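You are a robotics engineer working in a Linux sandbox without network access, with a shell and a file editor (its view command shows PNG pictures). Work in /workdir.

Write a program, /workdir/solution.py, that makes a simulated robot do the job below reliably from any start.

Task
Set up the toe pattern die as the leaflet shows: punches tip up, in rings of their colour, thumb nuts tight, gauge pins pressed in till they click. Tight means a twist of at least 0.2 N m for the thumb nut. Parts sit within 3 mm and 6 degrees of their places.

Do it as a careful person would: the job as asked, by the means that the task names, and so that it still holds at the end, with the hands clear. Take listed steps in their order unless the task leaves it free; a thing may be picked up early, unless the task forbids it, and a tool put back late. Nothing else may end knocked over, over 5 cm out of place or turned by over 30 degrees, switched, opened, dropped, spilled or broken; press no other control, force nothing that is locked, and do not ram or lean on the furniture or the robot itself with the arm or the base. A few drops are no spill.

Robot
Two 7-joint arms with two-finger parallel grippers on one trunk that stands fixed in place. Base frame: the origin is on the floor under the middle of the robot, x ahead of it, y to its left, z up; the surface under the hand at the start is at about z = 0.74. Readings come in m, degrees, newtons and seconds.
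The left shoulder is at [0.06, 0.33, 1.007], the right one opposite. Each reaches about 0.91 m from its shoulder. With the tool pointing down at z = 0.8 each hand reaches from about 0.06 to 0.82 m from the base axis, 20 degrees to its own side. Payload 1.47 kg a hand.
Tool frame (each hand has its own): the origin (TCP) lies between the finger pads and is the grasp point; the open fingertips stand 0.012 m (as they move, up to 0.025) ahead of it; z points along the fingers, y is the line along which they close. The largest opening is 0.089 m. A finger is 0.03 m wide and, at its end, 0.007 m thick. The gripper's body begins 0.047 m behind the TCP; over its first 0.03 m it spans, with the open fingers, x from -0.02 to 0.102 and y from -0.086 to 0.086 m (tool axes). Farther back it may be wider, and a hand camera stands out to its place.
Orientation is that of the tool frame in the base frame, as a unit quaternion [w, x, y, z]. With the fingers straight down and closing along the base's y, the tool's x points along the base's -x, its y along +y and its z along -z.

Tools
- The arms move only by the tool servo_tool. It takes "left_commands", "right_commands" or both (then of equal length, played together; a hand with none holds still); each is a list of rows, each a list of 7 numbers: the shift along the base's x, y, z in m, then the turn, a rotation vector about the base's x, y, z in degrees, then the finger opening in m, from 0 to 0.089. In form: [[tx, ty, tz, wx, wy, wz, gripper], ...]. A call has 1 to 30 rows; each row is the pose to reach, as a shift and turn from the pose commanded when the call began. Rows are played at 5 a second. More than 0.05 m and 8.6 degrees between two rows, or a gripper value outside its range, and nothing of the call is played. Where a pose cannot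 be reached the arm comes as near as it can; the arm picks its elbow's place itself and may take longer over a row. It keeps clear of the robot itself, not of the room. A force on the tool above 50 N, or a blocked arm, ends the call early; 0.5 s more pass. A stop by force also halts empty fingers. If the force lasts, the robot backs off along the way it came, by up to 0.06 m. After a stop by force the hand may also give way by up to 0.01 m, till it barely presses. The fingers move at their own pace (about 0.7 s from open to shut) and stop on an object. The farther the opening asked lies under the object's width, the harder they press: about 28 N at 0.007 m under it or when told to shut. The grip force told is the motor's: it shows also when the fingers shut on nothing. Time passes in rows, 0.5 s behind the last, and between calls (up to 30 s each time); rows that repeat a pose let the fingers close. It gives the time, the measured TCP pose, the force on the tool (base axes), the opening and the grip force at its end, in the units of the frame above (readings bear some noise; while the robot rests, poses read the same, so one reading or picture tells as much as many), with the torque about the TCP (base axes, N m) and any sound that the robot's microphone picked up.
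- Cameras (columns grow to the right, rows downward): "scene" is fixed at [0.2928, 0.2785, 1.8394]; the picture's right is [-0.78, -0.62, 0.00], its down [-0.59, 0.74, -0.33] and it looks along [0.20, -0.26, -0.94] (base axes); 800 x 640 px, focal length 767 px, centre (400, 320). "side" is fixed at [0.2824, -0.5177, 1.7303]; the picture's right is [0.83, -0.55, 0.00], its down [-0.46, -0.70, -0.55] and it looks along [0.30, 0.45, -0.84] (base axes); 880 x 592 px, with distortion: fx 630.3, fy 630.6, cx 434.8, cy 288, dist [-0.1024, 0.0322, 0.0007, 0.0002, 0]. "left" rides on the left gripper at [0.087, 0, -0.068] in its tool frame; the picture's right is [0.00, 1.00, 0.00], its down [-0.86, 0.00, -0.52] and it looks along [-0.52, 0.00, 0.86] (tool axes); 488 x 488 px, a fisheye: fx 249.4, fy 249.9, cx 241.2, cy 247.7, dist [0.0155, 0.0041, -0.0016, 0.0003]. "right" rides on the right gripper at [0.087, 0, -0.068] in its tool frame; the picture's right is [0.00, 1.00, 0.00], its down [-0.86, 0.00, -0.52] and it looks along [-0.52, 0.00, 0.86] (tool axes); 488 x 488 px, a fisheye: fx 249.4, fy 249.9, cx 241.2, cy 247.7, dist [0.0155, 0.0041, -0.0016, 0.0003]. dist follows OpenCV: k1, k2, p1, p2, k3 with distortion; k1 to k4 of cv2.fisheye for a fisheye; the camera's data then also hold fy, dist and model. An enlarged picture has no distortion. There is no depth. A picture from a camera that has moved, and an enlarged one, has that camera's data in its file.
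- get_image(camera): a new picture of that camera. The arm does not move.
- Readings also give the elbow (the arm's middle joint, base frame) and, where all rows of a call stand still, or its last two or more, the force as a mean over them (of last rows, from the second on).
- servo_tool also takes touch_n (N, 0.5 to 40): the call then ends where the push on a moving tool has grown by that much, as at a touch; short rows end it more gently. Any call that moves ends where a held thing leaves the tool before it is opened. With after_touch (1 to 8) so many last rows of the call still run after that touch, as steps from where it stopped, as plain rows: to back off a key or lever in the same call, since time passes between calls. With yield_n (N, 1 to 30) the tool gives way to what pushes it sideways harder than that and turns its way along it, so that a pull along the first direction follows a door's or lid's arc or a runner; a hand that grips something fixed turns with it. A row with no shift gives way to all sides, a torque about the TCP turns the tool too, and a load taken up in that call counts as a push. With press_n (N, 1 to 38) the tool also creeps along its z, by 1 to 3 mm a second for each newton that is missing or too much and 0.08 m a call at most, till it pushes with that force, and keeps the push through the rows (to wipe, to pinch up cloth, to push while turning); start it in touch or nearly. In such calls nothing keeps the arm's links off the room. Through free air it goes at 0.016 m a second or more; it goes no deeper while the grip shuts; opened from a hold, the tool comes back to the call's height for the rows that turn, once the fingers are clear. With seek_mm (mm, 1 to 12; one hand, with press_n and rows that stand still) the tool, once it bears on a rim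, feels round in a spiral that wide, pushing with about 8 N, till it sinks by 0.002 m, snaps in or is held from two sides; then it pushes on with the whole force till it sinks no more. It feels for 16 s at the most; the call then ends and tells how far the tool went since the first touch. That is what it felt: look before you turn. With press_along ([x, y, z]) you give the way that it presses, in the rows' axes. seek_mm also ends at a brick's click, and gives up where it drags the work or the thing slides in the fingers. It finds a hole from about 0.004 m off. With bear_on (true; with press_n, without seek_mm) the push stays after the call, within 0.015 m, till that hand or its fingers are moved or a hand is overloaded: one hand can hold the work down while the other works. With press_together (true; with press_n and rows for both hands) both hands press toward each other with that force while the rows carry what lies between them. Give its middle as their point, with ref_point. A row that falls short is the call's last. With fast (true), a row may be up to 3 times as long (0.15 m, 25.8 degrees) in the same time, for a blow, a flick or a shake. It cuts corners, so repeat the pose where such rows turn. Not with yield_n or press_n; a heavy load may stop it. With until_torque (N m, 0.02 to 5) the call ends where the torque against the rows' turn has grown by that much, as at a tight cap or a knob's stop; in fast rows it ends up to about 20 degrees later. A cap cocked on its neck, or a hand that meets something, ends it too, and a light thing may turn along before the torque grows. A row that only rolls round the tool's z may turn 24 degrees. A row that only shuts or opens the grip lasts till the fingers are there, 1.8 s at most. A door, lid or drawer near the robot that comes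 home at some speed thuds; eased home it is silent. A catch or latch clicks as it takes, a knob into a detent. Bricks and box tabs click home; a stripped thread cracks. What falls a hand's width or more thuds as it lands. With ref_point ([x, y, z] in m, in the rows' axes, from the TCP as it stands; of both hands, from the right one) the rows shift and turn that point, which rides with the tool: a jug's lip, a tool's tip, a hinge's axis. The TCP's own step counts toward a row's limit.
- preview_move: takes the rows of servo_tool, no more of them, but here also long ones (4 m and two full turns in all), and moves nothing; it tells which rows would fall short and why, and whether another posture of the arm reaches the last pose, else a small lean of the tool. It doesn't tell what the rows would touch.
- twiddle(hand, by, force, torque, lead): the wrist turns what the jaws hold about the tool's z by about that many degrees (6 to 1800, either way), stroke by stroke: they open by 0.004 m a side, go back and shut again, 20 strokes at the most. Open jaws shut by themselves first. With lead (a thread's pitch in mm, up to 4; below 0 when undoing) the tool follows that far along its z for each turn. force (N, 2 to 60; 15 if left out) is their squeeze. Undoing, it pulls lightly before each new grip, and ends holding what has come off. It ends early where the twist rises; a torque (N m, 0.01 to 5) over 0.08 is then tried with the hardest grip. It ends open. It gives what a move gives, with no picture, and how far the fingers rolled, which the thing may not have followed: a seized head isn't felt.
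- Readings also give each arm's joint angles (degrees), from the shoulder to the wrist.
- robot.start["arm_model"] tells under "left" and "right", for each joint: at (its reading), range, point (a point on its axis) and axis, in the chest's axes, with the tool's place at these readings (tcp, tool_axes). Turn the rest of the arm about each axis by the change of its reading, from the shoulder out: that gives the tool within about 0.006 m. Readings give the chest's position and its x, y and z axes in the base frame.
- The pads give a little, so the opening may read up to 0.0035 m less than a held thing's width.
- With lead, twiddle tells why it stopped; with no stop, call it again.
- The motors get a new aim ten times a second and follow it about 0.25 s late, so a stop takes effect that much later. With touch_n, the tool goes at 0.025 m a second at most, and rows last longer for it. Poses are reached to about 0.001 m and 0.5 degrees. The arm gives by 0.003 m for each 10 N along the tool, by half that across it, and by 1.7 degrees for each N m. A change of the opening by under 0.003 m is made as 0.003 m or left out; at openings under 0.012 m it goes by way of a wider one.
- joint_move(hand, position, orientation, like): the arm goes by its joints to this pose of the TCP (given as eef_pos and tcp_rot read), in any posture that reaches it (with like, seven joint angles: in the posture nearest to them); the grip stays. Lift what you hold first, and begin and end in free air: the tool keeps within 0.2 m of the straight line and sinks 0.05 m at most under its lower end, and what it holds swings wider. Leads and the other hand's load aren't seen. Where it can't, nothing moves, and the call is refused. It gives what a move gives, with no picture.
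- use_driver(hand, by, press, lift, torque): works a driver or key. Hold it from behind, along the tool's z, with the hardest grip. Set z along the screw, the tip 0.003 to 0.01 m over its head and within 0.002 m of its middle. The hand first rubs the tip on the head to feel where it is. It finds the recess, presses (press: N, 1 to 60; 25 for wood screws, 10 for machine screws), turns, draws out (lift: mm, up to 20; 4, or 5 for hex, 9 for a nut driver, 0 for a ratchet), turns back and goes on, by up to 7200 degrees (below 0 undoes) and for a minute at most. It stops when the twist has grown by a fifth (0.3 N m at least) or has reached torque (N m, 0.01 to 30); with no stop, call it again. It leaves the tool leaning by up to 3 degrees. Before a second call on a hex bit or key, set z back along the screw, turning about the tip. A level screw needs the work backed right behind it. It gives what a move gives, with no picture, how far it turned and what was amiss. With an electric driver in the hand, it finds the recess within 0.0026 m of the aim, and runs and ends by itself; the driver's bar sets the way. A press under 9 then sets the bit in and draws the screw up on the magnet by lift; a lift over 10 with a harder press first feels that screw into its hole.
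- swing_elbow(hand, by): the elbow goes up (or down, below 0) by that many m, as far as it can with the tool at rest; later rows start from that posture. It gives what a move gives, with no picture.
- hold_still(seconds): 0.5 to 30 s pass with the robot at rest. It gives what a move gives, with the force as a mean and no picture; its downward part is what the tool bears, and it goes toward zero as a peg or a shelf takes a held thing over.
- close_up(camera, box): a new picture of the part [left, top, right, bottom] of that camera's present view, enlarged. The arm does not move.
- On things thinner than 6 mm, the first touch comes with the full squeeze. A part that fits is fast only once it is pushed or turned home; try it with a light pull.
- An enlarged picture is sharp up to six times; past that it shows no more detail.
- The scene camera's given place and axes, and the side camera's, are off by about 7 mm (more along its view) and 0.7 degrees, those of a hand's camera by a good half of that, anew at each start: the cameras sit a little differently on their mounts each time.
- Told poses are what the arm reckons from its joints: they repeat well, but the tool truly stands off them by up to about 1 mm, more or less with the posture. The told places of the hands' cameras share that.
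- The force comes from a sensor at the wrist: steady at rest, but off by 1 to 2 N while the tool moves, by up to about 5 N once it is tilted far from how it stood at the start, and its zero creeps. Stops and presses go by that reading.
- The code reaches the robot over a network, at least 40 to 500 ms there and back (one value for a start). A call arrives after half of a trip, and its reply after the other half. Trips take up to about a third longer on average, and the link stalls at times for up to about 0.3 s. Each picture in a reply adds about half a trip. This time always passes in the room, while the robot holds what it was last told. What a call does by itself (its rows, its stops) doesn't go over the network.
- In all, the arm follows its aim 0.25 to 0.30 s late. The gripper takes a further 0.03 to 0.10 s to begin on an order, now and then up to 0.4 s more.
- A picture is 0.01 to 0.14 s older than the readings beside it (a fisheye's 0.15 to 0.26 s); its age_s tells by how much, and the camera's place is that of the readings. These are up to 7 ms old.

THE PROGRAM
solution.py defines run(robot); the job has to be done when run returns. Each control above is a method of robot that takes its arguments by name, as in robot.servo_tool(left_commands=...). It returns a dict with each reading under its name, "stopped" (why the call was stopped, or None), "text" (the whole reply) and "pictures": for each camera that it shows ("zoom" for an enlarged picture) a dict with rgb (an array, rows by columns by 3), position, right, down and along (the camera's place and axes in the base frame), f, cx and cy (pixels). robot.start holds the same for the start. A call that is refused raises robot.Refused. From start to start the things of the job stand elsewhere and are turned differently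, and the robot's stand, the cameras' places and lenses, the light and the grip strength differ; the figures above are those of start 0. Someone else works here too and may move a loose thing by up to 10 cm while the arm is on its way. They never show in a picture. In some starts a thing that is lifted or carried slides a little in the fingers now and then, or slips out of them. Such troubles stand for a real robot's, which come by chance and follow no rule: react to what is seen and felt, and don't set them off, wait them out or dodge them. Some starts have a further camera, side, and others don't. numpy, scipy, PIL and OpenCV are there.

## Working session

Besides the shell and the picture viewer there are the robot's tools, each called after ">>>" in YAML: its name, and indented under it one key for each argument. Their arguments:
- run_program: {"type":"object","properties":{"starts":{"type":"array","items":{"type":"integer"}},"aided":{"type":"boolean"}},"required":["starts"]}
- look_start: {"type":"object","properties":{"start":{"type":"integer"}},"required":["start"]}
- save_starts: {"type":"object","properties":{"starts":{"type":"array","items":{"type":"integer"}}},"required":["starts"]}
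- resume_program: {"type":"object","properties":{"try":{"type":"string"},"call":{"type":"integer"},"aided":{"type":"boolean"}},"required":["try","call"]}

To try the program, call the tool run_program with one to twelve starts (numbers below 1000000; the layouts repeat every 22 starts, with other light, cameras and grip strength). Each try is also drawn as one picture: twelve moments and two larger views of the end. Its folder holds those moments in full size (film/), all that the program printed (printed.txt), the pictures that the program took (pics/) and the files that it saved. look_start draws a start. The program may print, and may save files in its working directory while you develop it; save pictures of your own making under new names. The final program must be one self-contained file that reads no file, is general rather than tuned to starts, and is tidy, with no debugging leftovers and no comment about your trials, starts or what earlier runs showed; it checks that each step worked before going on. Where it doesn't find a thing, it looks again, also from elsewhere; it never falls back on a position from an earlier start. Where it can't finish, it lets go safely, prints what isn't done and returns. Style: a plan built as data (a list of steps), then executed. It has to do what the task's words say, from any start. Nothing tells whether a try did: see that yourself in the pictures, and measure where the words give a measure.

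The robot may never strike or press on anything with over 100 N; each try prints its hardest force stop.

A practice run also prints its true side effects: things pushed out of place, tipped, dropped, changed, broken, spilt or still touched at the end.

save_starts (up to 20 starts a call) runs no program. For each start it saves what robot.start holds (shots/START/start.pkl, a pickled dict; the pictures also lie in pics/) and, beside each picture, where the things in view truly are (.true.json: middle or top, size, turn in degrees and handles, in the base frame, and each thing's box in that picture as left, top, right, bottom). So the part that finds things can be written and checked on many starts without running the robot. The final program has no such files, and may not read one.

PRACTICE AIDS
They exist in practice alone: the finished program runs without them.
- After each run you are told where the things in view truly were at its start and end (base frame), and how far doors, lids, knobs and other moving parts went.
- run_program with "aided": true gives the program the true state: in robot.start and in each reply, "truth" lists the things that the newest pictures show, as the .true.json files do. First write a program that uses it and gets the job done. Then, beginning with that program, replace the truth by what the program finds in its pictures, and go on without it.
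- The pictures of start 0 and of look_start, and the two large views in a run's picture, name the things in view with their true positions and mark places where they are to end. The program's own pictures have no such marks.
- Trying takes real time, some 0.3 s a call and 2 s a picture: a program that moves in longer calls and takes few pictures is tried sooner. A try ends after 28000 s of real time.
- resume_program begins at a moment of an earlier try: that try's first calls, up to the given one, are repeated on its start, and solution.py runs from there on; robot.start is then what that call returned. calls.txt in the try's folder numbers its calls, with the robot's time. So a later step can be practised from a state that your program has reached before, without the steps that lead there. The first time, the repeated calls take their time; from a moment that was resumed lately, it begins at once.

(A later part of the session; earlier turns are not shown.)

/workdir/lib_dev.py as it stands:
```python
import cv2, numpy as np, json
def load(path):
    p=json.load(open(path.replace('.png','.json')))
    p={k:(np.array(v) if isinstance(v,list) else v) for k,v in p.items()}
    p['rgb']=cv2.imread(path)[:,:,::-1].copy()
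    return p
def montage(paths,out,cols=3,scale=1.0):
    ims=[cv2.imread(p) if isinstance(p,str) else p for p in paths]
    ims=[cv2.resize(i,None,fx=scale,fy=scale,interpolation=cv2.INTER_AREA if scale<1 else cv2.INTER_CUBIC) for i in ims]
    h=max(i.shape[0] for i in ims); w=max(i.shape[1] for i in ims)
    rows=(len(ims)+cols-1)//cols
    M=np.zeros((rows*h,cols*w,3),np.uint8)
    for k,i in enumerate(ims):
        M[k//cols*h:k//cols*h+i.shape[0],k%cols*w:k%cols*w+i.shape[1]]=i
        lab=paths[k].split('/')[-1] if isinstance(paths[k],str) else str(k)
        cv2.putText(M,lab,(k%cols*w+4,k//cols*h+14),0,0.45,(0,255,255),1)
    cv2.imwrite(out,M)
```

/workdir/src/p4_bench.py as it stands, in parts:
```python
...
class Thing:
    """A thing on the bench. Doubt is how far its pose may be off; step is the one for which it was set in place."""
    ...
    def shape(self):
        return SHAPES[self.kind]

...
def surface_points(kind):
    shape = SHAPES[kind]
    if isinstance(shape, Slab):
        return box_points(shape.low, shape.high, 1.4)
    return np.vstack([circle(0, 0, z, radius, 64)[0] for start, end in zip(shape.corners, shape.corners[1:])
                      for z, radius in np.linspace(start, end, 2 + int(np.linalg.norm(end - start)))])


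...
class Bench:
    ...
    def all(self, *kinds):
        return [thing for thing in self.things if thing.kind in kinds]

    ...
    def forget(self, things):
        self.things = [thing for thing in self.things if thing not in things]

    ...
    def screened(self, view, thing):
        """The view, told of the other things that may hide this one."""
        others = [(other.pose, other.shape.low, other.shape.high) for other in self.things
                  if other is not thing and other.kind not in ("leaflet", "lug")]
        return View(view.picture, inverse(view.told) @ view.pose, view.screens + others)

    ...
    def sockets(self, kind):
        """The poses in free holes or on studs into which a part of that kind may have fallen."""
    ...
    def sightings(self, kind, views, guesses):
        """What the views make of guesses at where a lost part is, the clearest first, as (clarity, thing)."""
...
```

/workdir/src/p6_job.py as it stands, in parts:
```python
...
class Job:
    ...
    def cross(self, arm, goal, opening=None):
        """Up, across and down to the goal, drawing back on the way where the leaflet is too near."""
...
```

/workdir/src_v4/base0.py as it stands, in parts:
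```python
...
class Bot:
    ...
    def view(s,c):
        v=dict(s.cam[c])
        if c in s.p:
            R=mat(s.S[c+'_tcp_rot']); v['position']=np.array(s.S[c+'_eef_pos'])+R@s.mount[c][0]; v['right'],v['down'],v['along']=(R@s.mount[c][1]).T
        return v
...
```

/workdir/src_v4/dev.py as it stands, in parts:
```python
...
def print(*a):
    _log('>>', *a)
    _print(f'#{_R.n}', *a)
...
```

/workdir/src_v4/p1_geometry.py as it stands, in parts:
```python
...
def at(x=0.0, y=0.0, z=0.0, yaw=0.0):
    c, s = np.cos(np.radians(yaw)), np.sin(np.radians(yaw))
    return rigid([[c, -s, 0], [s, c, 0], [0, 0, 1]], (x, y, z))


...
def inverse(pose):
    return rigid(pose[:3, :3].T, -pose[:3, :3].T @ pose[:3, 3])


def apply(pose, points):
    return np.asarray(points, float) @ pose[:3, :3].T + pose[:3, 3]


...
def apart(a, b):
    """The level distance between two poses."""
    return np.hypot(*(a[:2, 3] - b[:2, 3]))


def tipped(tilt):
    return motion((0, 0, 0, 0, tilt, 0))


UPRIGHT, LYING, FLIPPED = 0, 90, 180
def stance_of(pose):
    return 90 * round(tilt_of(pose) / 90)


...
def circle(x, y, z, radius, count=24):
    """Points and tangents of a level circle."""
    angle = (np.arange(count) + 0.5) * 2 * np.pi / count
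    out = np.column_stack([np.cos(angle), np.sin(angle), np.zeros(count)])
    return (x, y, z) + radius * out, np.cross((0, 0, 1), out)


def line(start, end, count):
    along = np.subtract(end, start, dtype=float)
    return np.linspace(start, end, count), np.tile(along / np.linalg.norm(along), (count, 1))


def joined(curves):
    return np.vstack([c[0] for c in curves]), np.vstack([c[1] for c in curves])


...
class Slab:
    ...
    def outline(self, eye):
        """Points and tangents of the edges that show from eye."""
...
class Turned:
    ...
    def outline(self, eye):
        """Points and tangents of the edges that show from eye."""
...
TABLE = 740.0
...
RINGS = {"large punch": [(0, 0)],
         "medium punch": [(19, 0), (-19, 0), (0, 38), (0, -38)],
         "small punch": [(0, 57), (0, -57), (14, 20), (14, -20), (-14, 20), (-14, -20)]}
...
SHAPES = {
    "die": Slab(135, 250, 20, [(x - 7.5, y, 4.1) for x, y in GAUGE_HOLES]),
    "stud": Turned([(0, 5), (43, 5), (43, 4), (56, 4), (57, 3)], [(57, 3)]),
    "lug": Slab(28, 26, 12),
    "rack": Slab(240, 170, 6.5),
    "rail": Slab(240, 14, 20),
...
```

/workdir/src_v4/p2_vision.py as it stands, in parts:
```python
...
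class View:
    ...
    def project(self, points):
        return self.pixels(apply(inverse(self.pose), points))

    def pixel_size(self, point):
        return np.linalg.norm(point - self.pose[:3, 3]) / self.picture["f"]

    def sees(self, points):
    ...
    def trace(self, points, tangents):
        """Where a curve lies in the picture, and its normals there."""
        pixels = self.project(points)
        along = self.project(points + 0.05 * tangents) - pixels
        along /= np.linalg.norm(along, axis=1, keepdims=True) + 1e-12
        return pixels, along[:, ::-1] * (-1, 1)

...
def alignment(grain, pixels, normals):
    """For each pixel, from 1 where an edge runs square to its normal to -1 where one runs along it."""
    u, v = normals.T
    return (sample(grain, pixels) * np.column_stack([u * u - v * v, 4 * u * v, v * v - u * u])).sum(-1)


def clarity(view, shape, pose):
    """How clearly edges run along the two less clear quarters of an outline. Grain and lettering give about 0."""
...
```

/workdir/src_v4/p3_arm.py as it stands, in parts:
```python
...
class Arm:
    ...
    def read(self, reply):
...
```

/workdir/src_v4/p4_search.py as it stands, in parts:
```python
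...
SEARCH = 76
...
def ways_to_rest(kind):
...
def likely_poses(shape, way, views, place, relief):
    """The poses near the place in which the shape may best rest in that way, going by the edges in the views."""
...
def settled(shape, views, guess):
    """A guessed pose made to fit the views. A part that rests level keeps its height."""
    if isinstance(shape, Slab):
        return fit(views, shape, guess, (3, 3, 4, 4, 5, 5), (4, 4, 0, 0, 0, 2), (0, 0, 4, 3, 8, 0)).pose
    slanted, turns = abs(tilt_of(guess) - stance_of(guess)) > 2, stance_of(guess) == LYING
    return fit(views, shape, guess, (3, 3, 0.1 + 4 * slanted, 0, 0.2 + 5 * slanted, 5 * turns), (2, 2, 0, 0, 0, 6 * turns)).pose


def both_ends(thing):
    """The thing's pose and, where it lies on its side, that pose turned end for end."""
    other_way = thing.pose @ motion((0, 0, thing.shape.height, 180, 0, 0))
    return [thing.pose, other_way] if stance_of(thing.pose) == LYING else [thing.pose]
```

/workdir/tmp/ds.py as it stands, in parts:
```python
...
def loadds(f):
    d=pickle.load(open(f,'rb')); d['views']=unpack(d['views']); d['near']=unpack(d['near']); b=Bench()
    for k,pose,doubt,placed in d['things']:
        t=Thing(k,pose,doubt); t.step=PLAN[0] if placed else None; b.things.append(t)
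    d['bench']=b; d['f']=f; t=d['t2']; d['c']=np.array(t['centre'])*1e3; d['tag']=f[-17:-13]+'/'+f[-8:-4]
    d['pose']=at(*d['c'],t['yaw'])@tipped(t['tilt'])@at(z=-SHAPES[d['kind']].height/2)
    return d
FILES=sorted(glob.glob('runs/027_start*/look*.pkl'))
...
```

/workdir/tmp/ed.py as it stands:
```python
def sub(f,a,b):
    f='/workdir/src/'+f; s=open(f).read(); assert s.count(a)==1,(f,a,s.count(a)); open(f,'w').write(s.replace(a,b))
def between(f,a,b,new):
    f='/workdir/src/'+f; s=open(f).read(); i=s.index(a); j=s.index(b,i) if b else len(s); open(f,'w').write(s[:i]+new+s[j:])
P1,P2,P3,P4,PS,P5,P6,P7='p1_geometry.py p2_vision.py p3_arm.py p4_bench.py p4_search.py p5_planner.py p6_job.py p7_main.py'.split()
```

View /workdir/tmp/a.png

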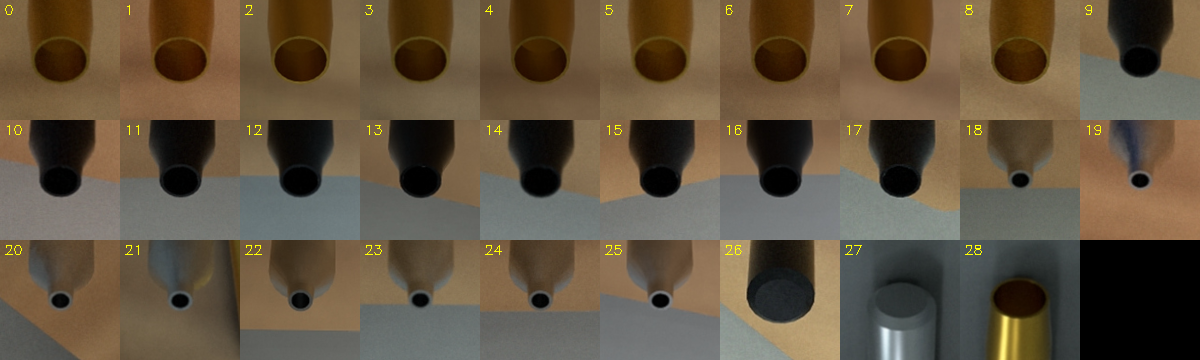

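```bash
cd /workdir; export OMP_NUM_THREADS=1; cat > tmp/base_find.py <<'E'
exec(open('tmp/ds.py').read())
import time
from multiprocessing import Pool
L=pickle.load(open('tmp/labels2.pkl','rb'))
def err(p,T):
    a,b=apply(p,(0,0,20)),apply(T,(0,0,20)); return np.linalg.norm(a-b), np.degrees(np.arccos(np.clip(abs(p[:3,2]@T[:3,2]),0,1)))
def one(f):
    d=loadds(f); b=d['bench']; T=L[f]; kind=d['kind']; t0=time.time(); place=d['place']
    if abs(d['c'][:2]-place).max()>SEARCH: return f"{d['tag']} {kind[:2]} far"
    relief=b.relief()
    guesses=[pose for way in ways_to_rest(kind) for pose in likely_poses(SHAPES[kind],way,d['views'],place,relief)]+[p for p in b.sockets(kind) if apart(p,at(*place))<SEARCH]
    S=b.sightings(kind,d['views'],guesses)
    good=[(s,t) for s,t in S if err(t.pose,T)[0]<6 and err(t.pose,T)[1]<20]; bad=[s for s,t in S if err(t.pose,T)[0]>12]
    out=f"{d['tag']} {kind[:2]} t{d['t2']['tilt']:3d} false {max(bad,default=0):.2f} "
    if good:
        s,t=good[0]; n=b.sightings(kind,d['near'],both_ends(t))
        out+=f"true {s:.2f} near {n[0][0]:.2f} err {err(n[0][1].pose,T)[0]:.1f} {err(n[0][1].pose,T)[1]:.0f}" if n else 'near none'
    return out
if __name__=='__main__':
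    with Pool(2) as p:
        R=p.map(one,FILES)
    R=sorted(R,key=lambda r:(r[10:12],r[13:17]))
    for a,b in zip(R[::2],R[1::2]+['']): print(a.ljust(64),b)
E
time python3 tmp/base_find.py
```

```text
2016/0190 la t  0 false 0.34 true 0.71 near 0.79 err 1.2 0       2012/0185 la t 90 false 0.17 true 0.64 near 0.68 err 1.3 0
2013/0211 la t 90 false 0.30 true 0.68 near 0.72 err 1.6 0       2014/0183 la t 90 false 0.26 true 0.64 near 0.77 err 1.6 1
2015/0185 la t 90 false 0.37 true 0.74 near 0.70 err 1.3 0       2017/0185 la t 90 false 0.28 true 0.65 near 0.74 err 2.1 0
2018/0186 la t 90 false 0.34 true 0.69 near 0.73 err 0.9 0       2019/0179 la t 90 false 0.25 true 0.66 near 0.72 err 1.9 0
2012/0276 me far                                                 2012/0111 me t  0 false 0.29 true 0.67 near 0.48 err 0.7 0
2013/0140 me t  0 false 0.22 true 0.66 near 0.75 err 1.0 0       2014/0112 me t  0 false 0.33 true 0.71 near 0.79 err 1.3 0
2016/0116 me t  0 false 0.18 true 0.61 near 0.76 err 1.0 0       2018/0114 me t  0 false 0.33 true 0.41 near 0.71 err 1.0 0
2019/0109 me t  0 false 0.12 true 0.64 near 0.53 err 1.9 0       2015/0111 me t 21 false 0.14 
2015/0262 me t 61 false 0.56 true 0.59 near 0.55 err 1.9 3       2013/0303 me t 90 false 0.46 true 0.76 near 0.63 err 1.6 0
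2014/0277 me t 90 false 0.30 true 0.68 near 0.70 err 1.7 0       2016/0281 me t 90 false 0.29 true 0.65 near 0.60 err 1.1 0
2017/0112 me t 90 false 0.26 true 0.58 near 0.71 err 2.0 1       2017/0279 me t 90 false 0.36 true 0.67 near 0.68 err 2.2 0
2018/0281 me t 90 false 0.41 true 0.67 near 0.67 err 1.2 1       2019/0271 me t 90 false 0.27 true 0.77 near 0.57 err 2.1 1
2019/0134 sm far                                                 2012/0161 sm t  0 false 0.22 true 0.23 near 0.31 err 1.5 0
2012/0208 sm t  0 false 0.26 true 0.34 near 0.64 err 1.4 0       2012/0232 sm t  0 false 0.22 true 0.34 near 0.32 err 0.9 0
2013/0187 sm t  0 false 0.26 true 0.21 near 0.45 err 1.5 0       2014/0232 sm t  0 false 0.35 true 0.30 near 0.51 err 1.0 0
2015/0135 sm t  0 false 0.07 true 0.20 near 0.36 err 1.0 0       2016/0141 sm t  0 false 0.22 true 0.33 near 0.47 err 1.1 0
2016/0239 sm t  0 false 0.27 true 0.25 near 0.51 err 0.4 0       2017/0161 sm t  0 false 0.23 true 0.36 near 0.45 err 1.8 0
2017/0210 sm t  0 false 0.30 true 0.20 near 0.39 err 2.0 0       2017/0328 sm t  0 false 0.28 true 0.29 near 0.38 err 2.1 0
2019/0155 sm t  0 false 0.20 true 0.19 near 0.44 err 1.7 0       2019/0203 sm t  0 false 0.38 true 0.28 near 0.38 err 1.3 0
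2019/0227 sm t  0 false 0.38 true 0.14 near 0.29 err 2.2 0       2013/0260 sm t 27 false 0.16 
2013/0350 sm t 74 false 0.68                                     2012/0137 sm t 90 false 0.22 true 0.17 near 0.49 err 0.4 2
2012/0300 sm t 90 false 0.23 true 0.31 near 0.40 err 1.4 0       2013/0163 sm t 90 false 0.25 true 0.27 near 0.25 err 1.7 6
2013/0236 sm t 90 false 0.27 true 0.47 near 0.40 err 1.6 0       2013/0327 sm t 90 false 0.68 true 0.40 near 0.20 err 2.3 1
2014/0136 sm t 90 false 0.22 true 0.32 near 0.25 err 1.4 1       2014/0160 sm t 90 false 0.18 true 0.43 near 0.30 err 2.4 0
2014/0208 sm t 90 false 0.34 true 0.44 near 0.43 err 0.9 0       2014/0301 sm t 90 false 0.23 true 0.37 near 0.33 err 2.4 9
2014/0325 sm t 90 false 0.41                                     2015/0159 sm t 90 false 0.25 true 0.47 near 0.26 err 3.1 1
2015/0213 sm t 90 false 0.42 true 0.31 near 0.26 err 2.0 0       2015/0290 sm t 90 false 0.41 true 0.25 near 0.34 err 1.4 0
2015/0312 sm t 90 false 0.26 true 0.40 near 0.43 err 1.2 1       2016/0165 sm t 90 false 0.16 true 0.37 near 0.41 err 0.3 4
2016/0214 sm t 90 false 0.38 true 0.31 near 0.42 err 0.4 0       2016/0306 sm t 90 false 0.25 true 0.46 near 0.31 err 1.0 0
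2016/0330 sm t 90 false 0.35 true 0.27 near 0.38 err 2.0 0       2017/0137 sm t 90 false 0.21 true 0.42 near 0.59 err 2.1 0
2017/0234 sm t 90 false 0.20 true 0.38 near 0.21 err 1.3 4       2017/0303 sm t 90 false 0.46 true 0.29 near 0.35 err 1.0 3
2018/0138 sm t 90 false 0.27 true 0.30 near 0.36 err 2.5 1       2018/0161 sm t 90 false 0.23 true 0.41 near 0.38 err 2.3 6
2018/0210 sm t 90 false 0.22 true 0.40 near 0.71 err 1.2 0       2018/0235 sm t 90 false 0.30 true 0.29 near 0.37 err 0.4 1
2018/0305 sm t 90 false 0.35 true 0.44 near 0.37 err 0.7 0       2018/0329 sm t 90 false 0.36 true 0.41 near 0.36 err 1.1 0
2019/0296 sm t 90 false 0.57                                     2019/0320 sm t107 false 0.60 
real	3m13.884s
user	6m10.626s
sys	0m2.753s
```

```bash
cd /workdir; export OMP_NUM_THREADS=1; python3 - <<'E'
exec(open('/workdir/tmp/ed.py').read())
E
cat > tmp/v2.py <<'E'
exec(open('tmp/ds.py').read())
import time
from multiprocessing import Pool
L=pickle.load(open('tmp/labels2.pkl','rb'))
def err(p,T):
    a,b=apply(p,(0,0,20)),apply(T,(0,0,20)); return np.linalg.norm(a-b), np.degrees(np.arccos(np.clip(abs(p[:3,2]@T[:3,2]),0,1)))
def fix_bench(d):
    # put earlier strays at their true places
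    b=d['bench']; run=d['f'].split('/')[1]
    tr=[(t['name'],np.array(t['centre'])*1e3,t) for t in d['truth'] if 'punch' in t['name'] and 'holder' not in t['name']]
    b.forget([t for t in b.all(*RINGS)])
    for name,c,t in tr:
        if np.linalg.norm(c-d['c'])<3: continue
        th=Thing(name,at(*c,t['yaw']+90)@tipped(t['tilt'] if t['tilt']<3 or t['tilt']>60 else 0)@at(z=-20),0.5); b.things.append(th)
def box_edges(shape):
    lo,hi=shape.low,shape.high; out=[]
    for ax in range(3):
        o=[k for k in range(3) if k!=ax]
        for a,bb in product((lo,hi),(lo,hi)):
            p=np.zeros((2,3)); p[:,ax]=lo[ax],hi[ax]; p[:,o[0]]=a[o[0]]; p[:,o[1]]=bb[o[1]]
            out.append(np.linspace(*p,2+int(hi[ax]-lo[ax])))
    return np.vstack(out)
def mask_known(view,b,width=1.5):
    m=np.ones(view.rgb.shape[:2],np.uint8); px=view.pixel_size(np.r_[view.pose[:2,3]+view.pose[:2,2]*200,TABLE])
    for t in b.things:
        if isinstance(t.shape,Slab): pts=apply(t.pose,box_edges(t.shape)); pts=pts[view.sees(pts)]; r=width
        elif isinstance(t.shape,Turned): pts=apply(t.pose,surface_points(t.kind)[::3]); r=0.8
        else: continue
        if len(pts)==0: continue
        for u in view.project(pts):
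            if abs(u).max()<1e4: cv2.circle(m,(int(u[0]+.5),int(u[1]+.5)),int(r/px+.5),0,-1)
    return m
def streaks(shape,eye,fr=(-0.55,0,0.55)):
    away=max(np.hypot(eye[0],eye[1]),1e-6); toward=np.array([eye[0],eye[1],0])/away; across=np.cross((0,0,1),toward); out=[]
    for (z,r),(rise,flare) in zip(shape.corners[1:],shape.sides[1:]):
        if rise>1.5:
            for s in fr:
                o=np.sqrt(1-s*s)*toward+s*across
                out.append(line(r*o+(0,0,z),(r+flare)*o+(0,0,z+rise),3+int(rise/2)))
    return joined(out)
def al(view,pose,pts,tan):
    seen=view.sees(apply(pose,pts))
    if seen.sum()<3: return 0.0
    px,n=view.trace(apply(pose,pts[seen]),tan[seen]@pose[:3,:3].T); return alignment(view.grain,px,n).mean()
def feats(view,shape,pose):
    eye=apply(inverse(pose),view.pose[:3,3]); P,Tn=shape.outline(eye); S,St=streaks(shape,eye)
    long=abs(Tn[:,2])>0.7
    f={}
    f['cl']=clarity(view,shape,pose)
    f['in0']=al(view,pose,S[S[:,2]<16],St[S[:,2]<16]); k=(S[:,2]>=16)&(S[:,2]<33); f['in1']=al(view,pose,S[k],St[k])
    k=~long&(P[:,2]<5); f['foot']=al(view,pose,P[k],Tn[k])
    k=(P[:,2]>33); f['tip']=al(view,pose,P[k],Tn[k])
    k=long&(P[:,2]<33); f['side']=al(view,pose,P[k],Tn[k])
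    E,Et=streaks(shape,eye,(-1,-.5,0,.5,1)); k=(E[:,2]<11)
    f['e0']=al(view,pose,E[k]-(0,0,15),Et[k]); f['e1']=al(view,pose,E[k]+(0,0,43),Et[k])
    return f
def one(f):
    d=loadds(f); fix_bench(d); b=d['bench']; T=L[f]; kind=d['kind']; place=d['place']; sh=SHAPES[kind]
    if kind!='small punch' or abs(d['c'][:2]-place).max()>SEARCH: return None
    relief=b.relief()
    guesses=[pose for way in ways_to_rest(kind) for pose in likely_poses(SHAPES[kind],way,d['views'],place,relief)]
    S=b.sightings(kind,d['views'],guesses+[T]); views=[b.screened(v,None) for v in d['views']]; out=[]
    mviews=[b.screened(v,None) for v in d['views']]
    for v in mviews: v.grain=v.grain*mask_known(v,b)[...,None]
    for s,t in S:
        e=err(t.pose,T); F=[[feats(v,sh,t.pose) for v in vs] for vs in (views,mviews)]
        out.append(dict(tag=d['tag'],pose=t.pose,e=e,lying=stance_of(t.pose)==LYING,F=F,tilt=d['t2']['tilt']))
    near=[b.screened(v,None) for v in d['near']]
    for P in both_ends(Thing(kind,T)):
        out.append(dict(tag=d['tag'],near=[feats(v,sh,settled(sh,near,P)) for v in near],right=P is T,tilt=d['t2']['tilt']))
    return out
if __name__=='__main__':
    with Pool(2) as p: R=[r for r in p.map(one,FILES) if r]
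    pickle.dump(R,open('tmp/v2.pkl','wb'))
E
time python3 tmp/v2.py; python3 - <<'E'
import pickle,numpy as np
R=pickle.load(open('tmp/v2.pkl','rb')); keys=['cl','in0','in1','foot','tip','side','e0','e1']
def m(c,k): return np.array([np.mean([v[q] for v in c['F'][k]]) for q in keys])
np.set_printoptions(precision=2,suppress=True,linewidth=150)
for k in (0,1):
  for ly in (True,False):
    tr=np.array([m(c,k) for r in R for c in r if 'F' in c and c['lying']==ly and c['e'][0]<4 and c['e'][1]<12]); fa=np.array([m(c,k) for r in R for c in r if 'F' in c and c['lying']==ly and c['e'][0]>15])
    print('masked' if k else 'plain','lying' if ly else 'standing',keys,len(tr),len(fa))
    for q in (5,25,50): print(' true',q,np.percentile(tr,q,axis=0))
    for q in (50,90,99): print(' false',q,np.percentile(fa,q,axis=0))
E
```

```text
plain lying ['cl', 'in0', 'in1', 'foot', 'tip', 'side', 'e0', 'e1'] 125 462
 true 5 [ 0.13  0.38  0.64 -0.18  0.03  0.53 -0.32 -0.28]
 true 25 [ 0.22  0.48  0.74  0.06  0.16  0.62 -0.1  -0.16]
 true 50 [ 0.3   0.59  0.83  0.22  0.26  0.69  0.   -0.03]
 false 50 [ 0.09  0.26  0.38  0.03  0.22  0.4   0.01 -0.03]
 false 90 [0.29 0.69 0.83 0.38 0.45 0.74 0.42 0.38]
 false 99 [0.45 0.88 0.92 0.65 0.57 0.92 0.87 0.83]
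plain standing ['cl', 'in0', 'in1', 'foot', 'tip', 'side', 'e0', 'e1'] 28 234
 true 5 [ 0.13 -0.07  0.23  0.04  0.13  0.3  -0.3  -0.23]
 true 25 [ 0.2   0.11  0.36  0.15  0.2   0.55  0.   -0.08]
 true 50 [0.26 0.19 0.41 0.3  0.25 0.64 0.   0.01]
 false 50 [0.04 0.04 0.16 0.05 0.13 0.25 0.   0.04]
 false 90 [0.15 0.58 0.57 0.37 0.25 0.53 0.47 0.28]
 false 99 [0.27 0.77 0.78 0.83 0.32 0.7  0.72 0.54]
masked lying ['cl', 'in0', 'in1', 'foot', 'tip', 'side', 'e0', 'e1'] 125 462
 true 5 [ 0.09  0.33  0.62 -0.13  0.02  0.48 -0.2  -0.27]
 true 25 [ 0.2   0.42  0.71  0.05  0.15  0.59 -0.08 -0.16]
 true 50 [ 0.29  0.57  0.81  0.2   0.25  0.66  0.   -0.03]
 false 50 [ 0.01  0.09  0.1   0.01  0.08  0.18  0.01 -0.03]
 false 90 [0.12 0.39 0.45 0.27 0.38 0.5  0.32 0.26]
 false 99 [0.41 0.75 0.88 0.44 0.56 0.85 0.64 0.6 ]
masked standing ['cl', 'in0', 'in1', 'foot', 'tip', 'side', 'e0', 'e1'] 28 234
 true 5 [ 0.07 -0.07  0.21  0.04  0.05  0.29 -0.3  -0.1 ]
 true 25 [ 0.13  0.11  0.32  0.15  0.13  0.46  0.   -0.06]
 true 50 [ 0.19  0.19  0.37  0.31  0.17  0.55  0.   -0.01]
 false 50 [-0.01  0.02  0.04  0.03  0.05  0.15  0.    0.01]
 false 90 [0.08 0.38 0.33 0.3  0.17 0.39 0.33 0.16]
 false 99 [0.16 0.72 0.77 0.83 0.29 0.68 0.7  0.42]
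real	3m4.647s
user	5m53.275s
sys	0m3.365s
```

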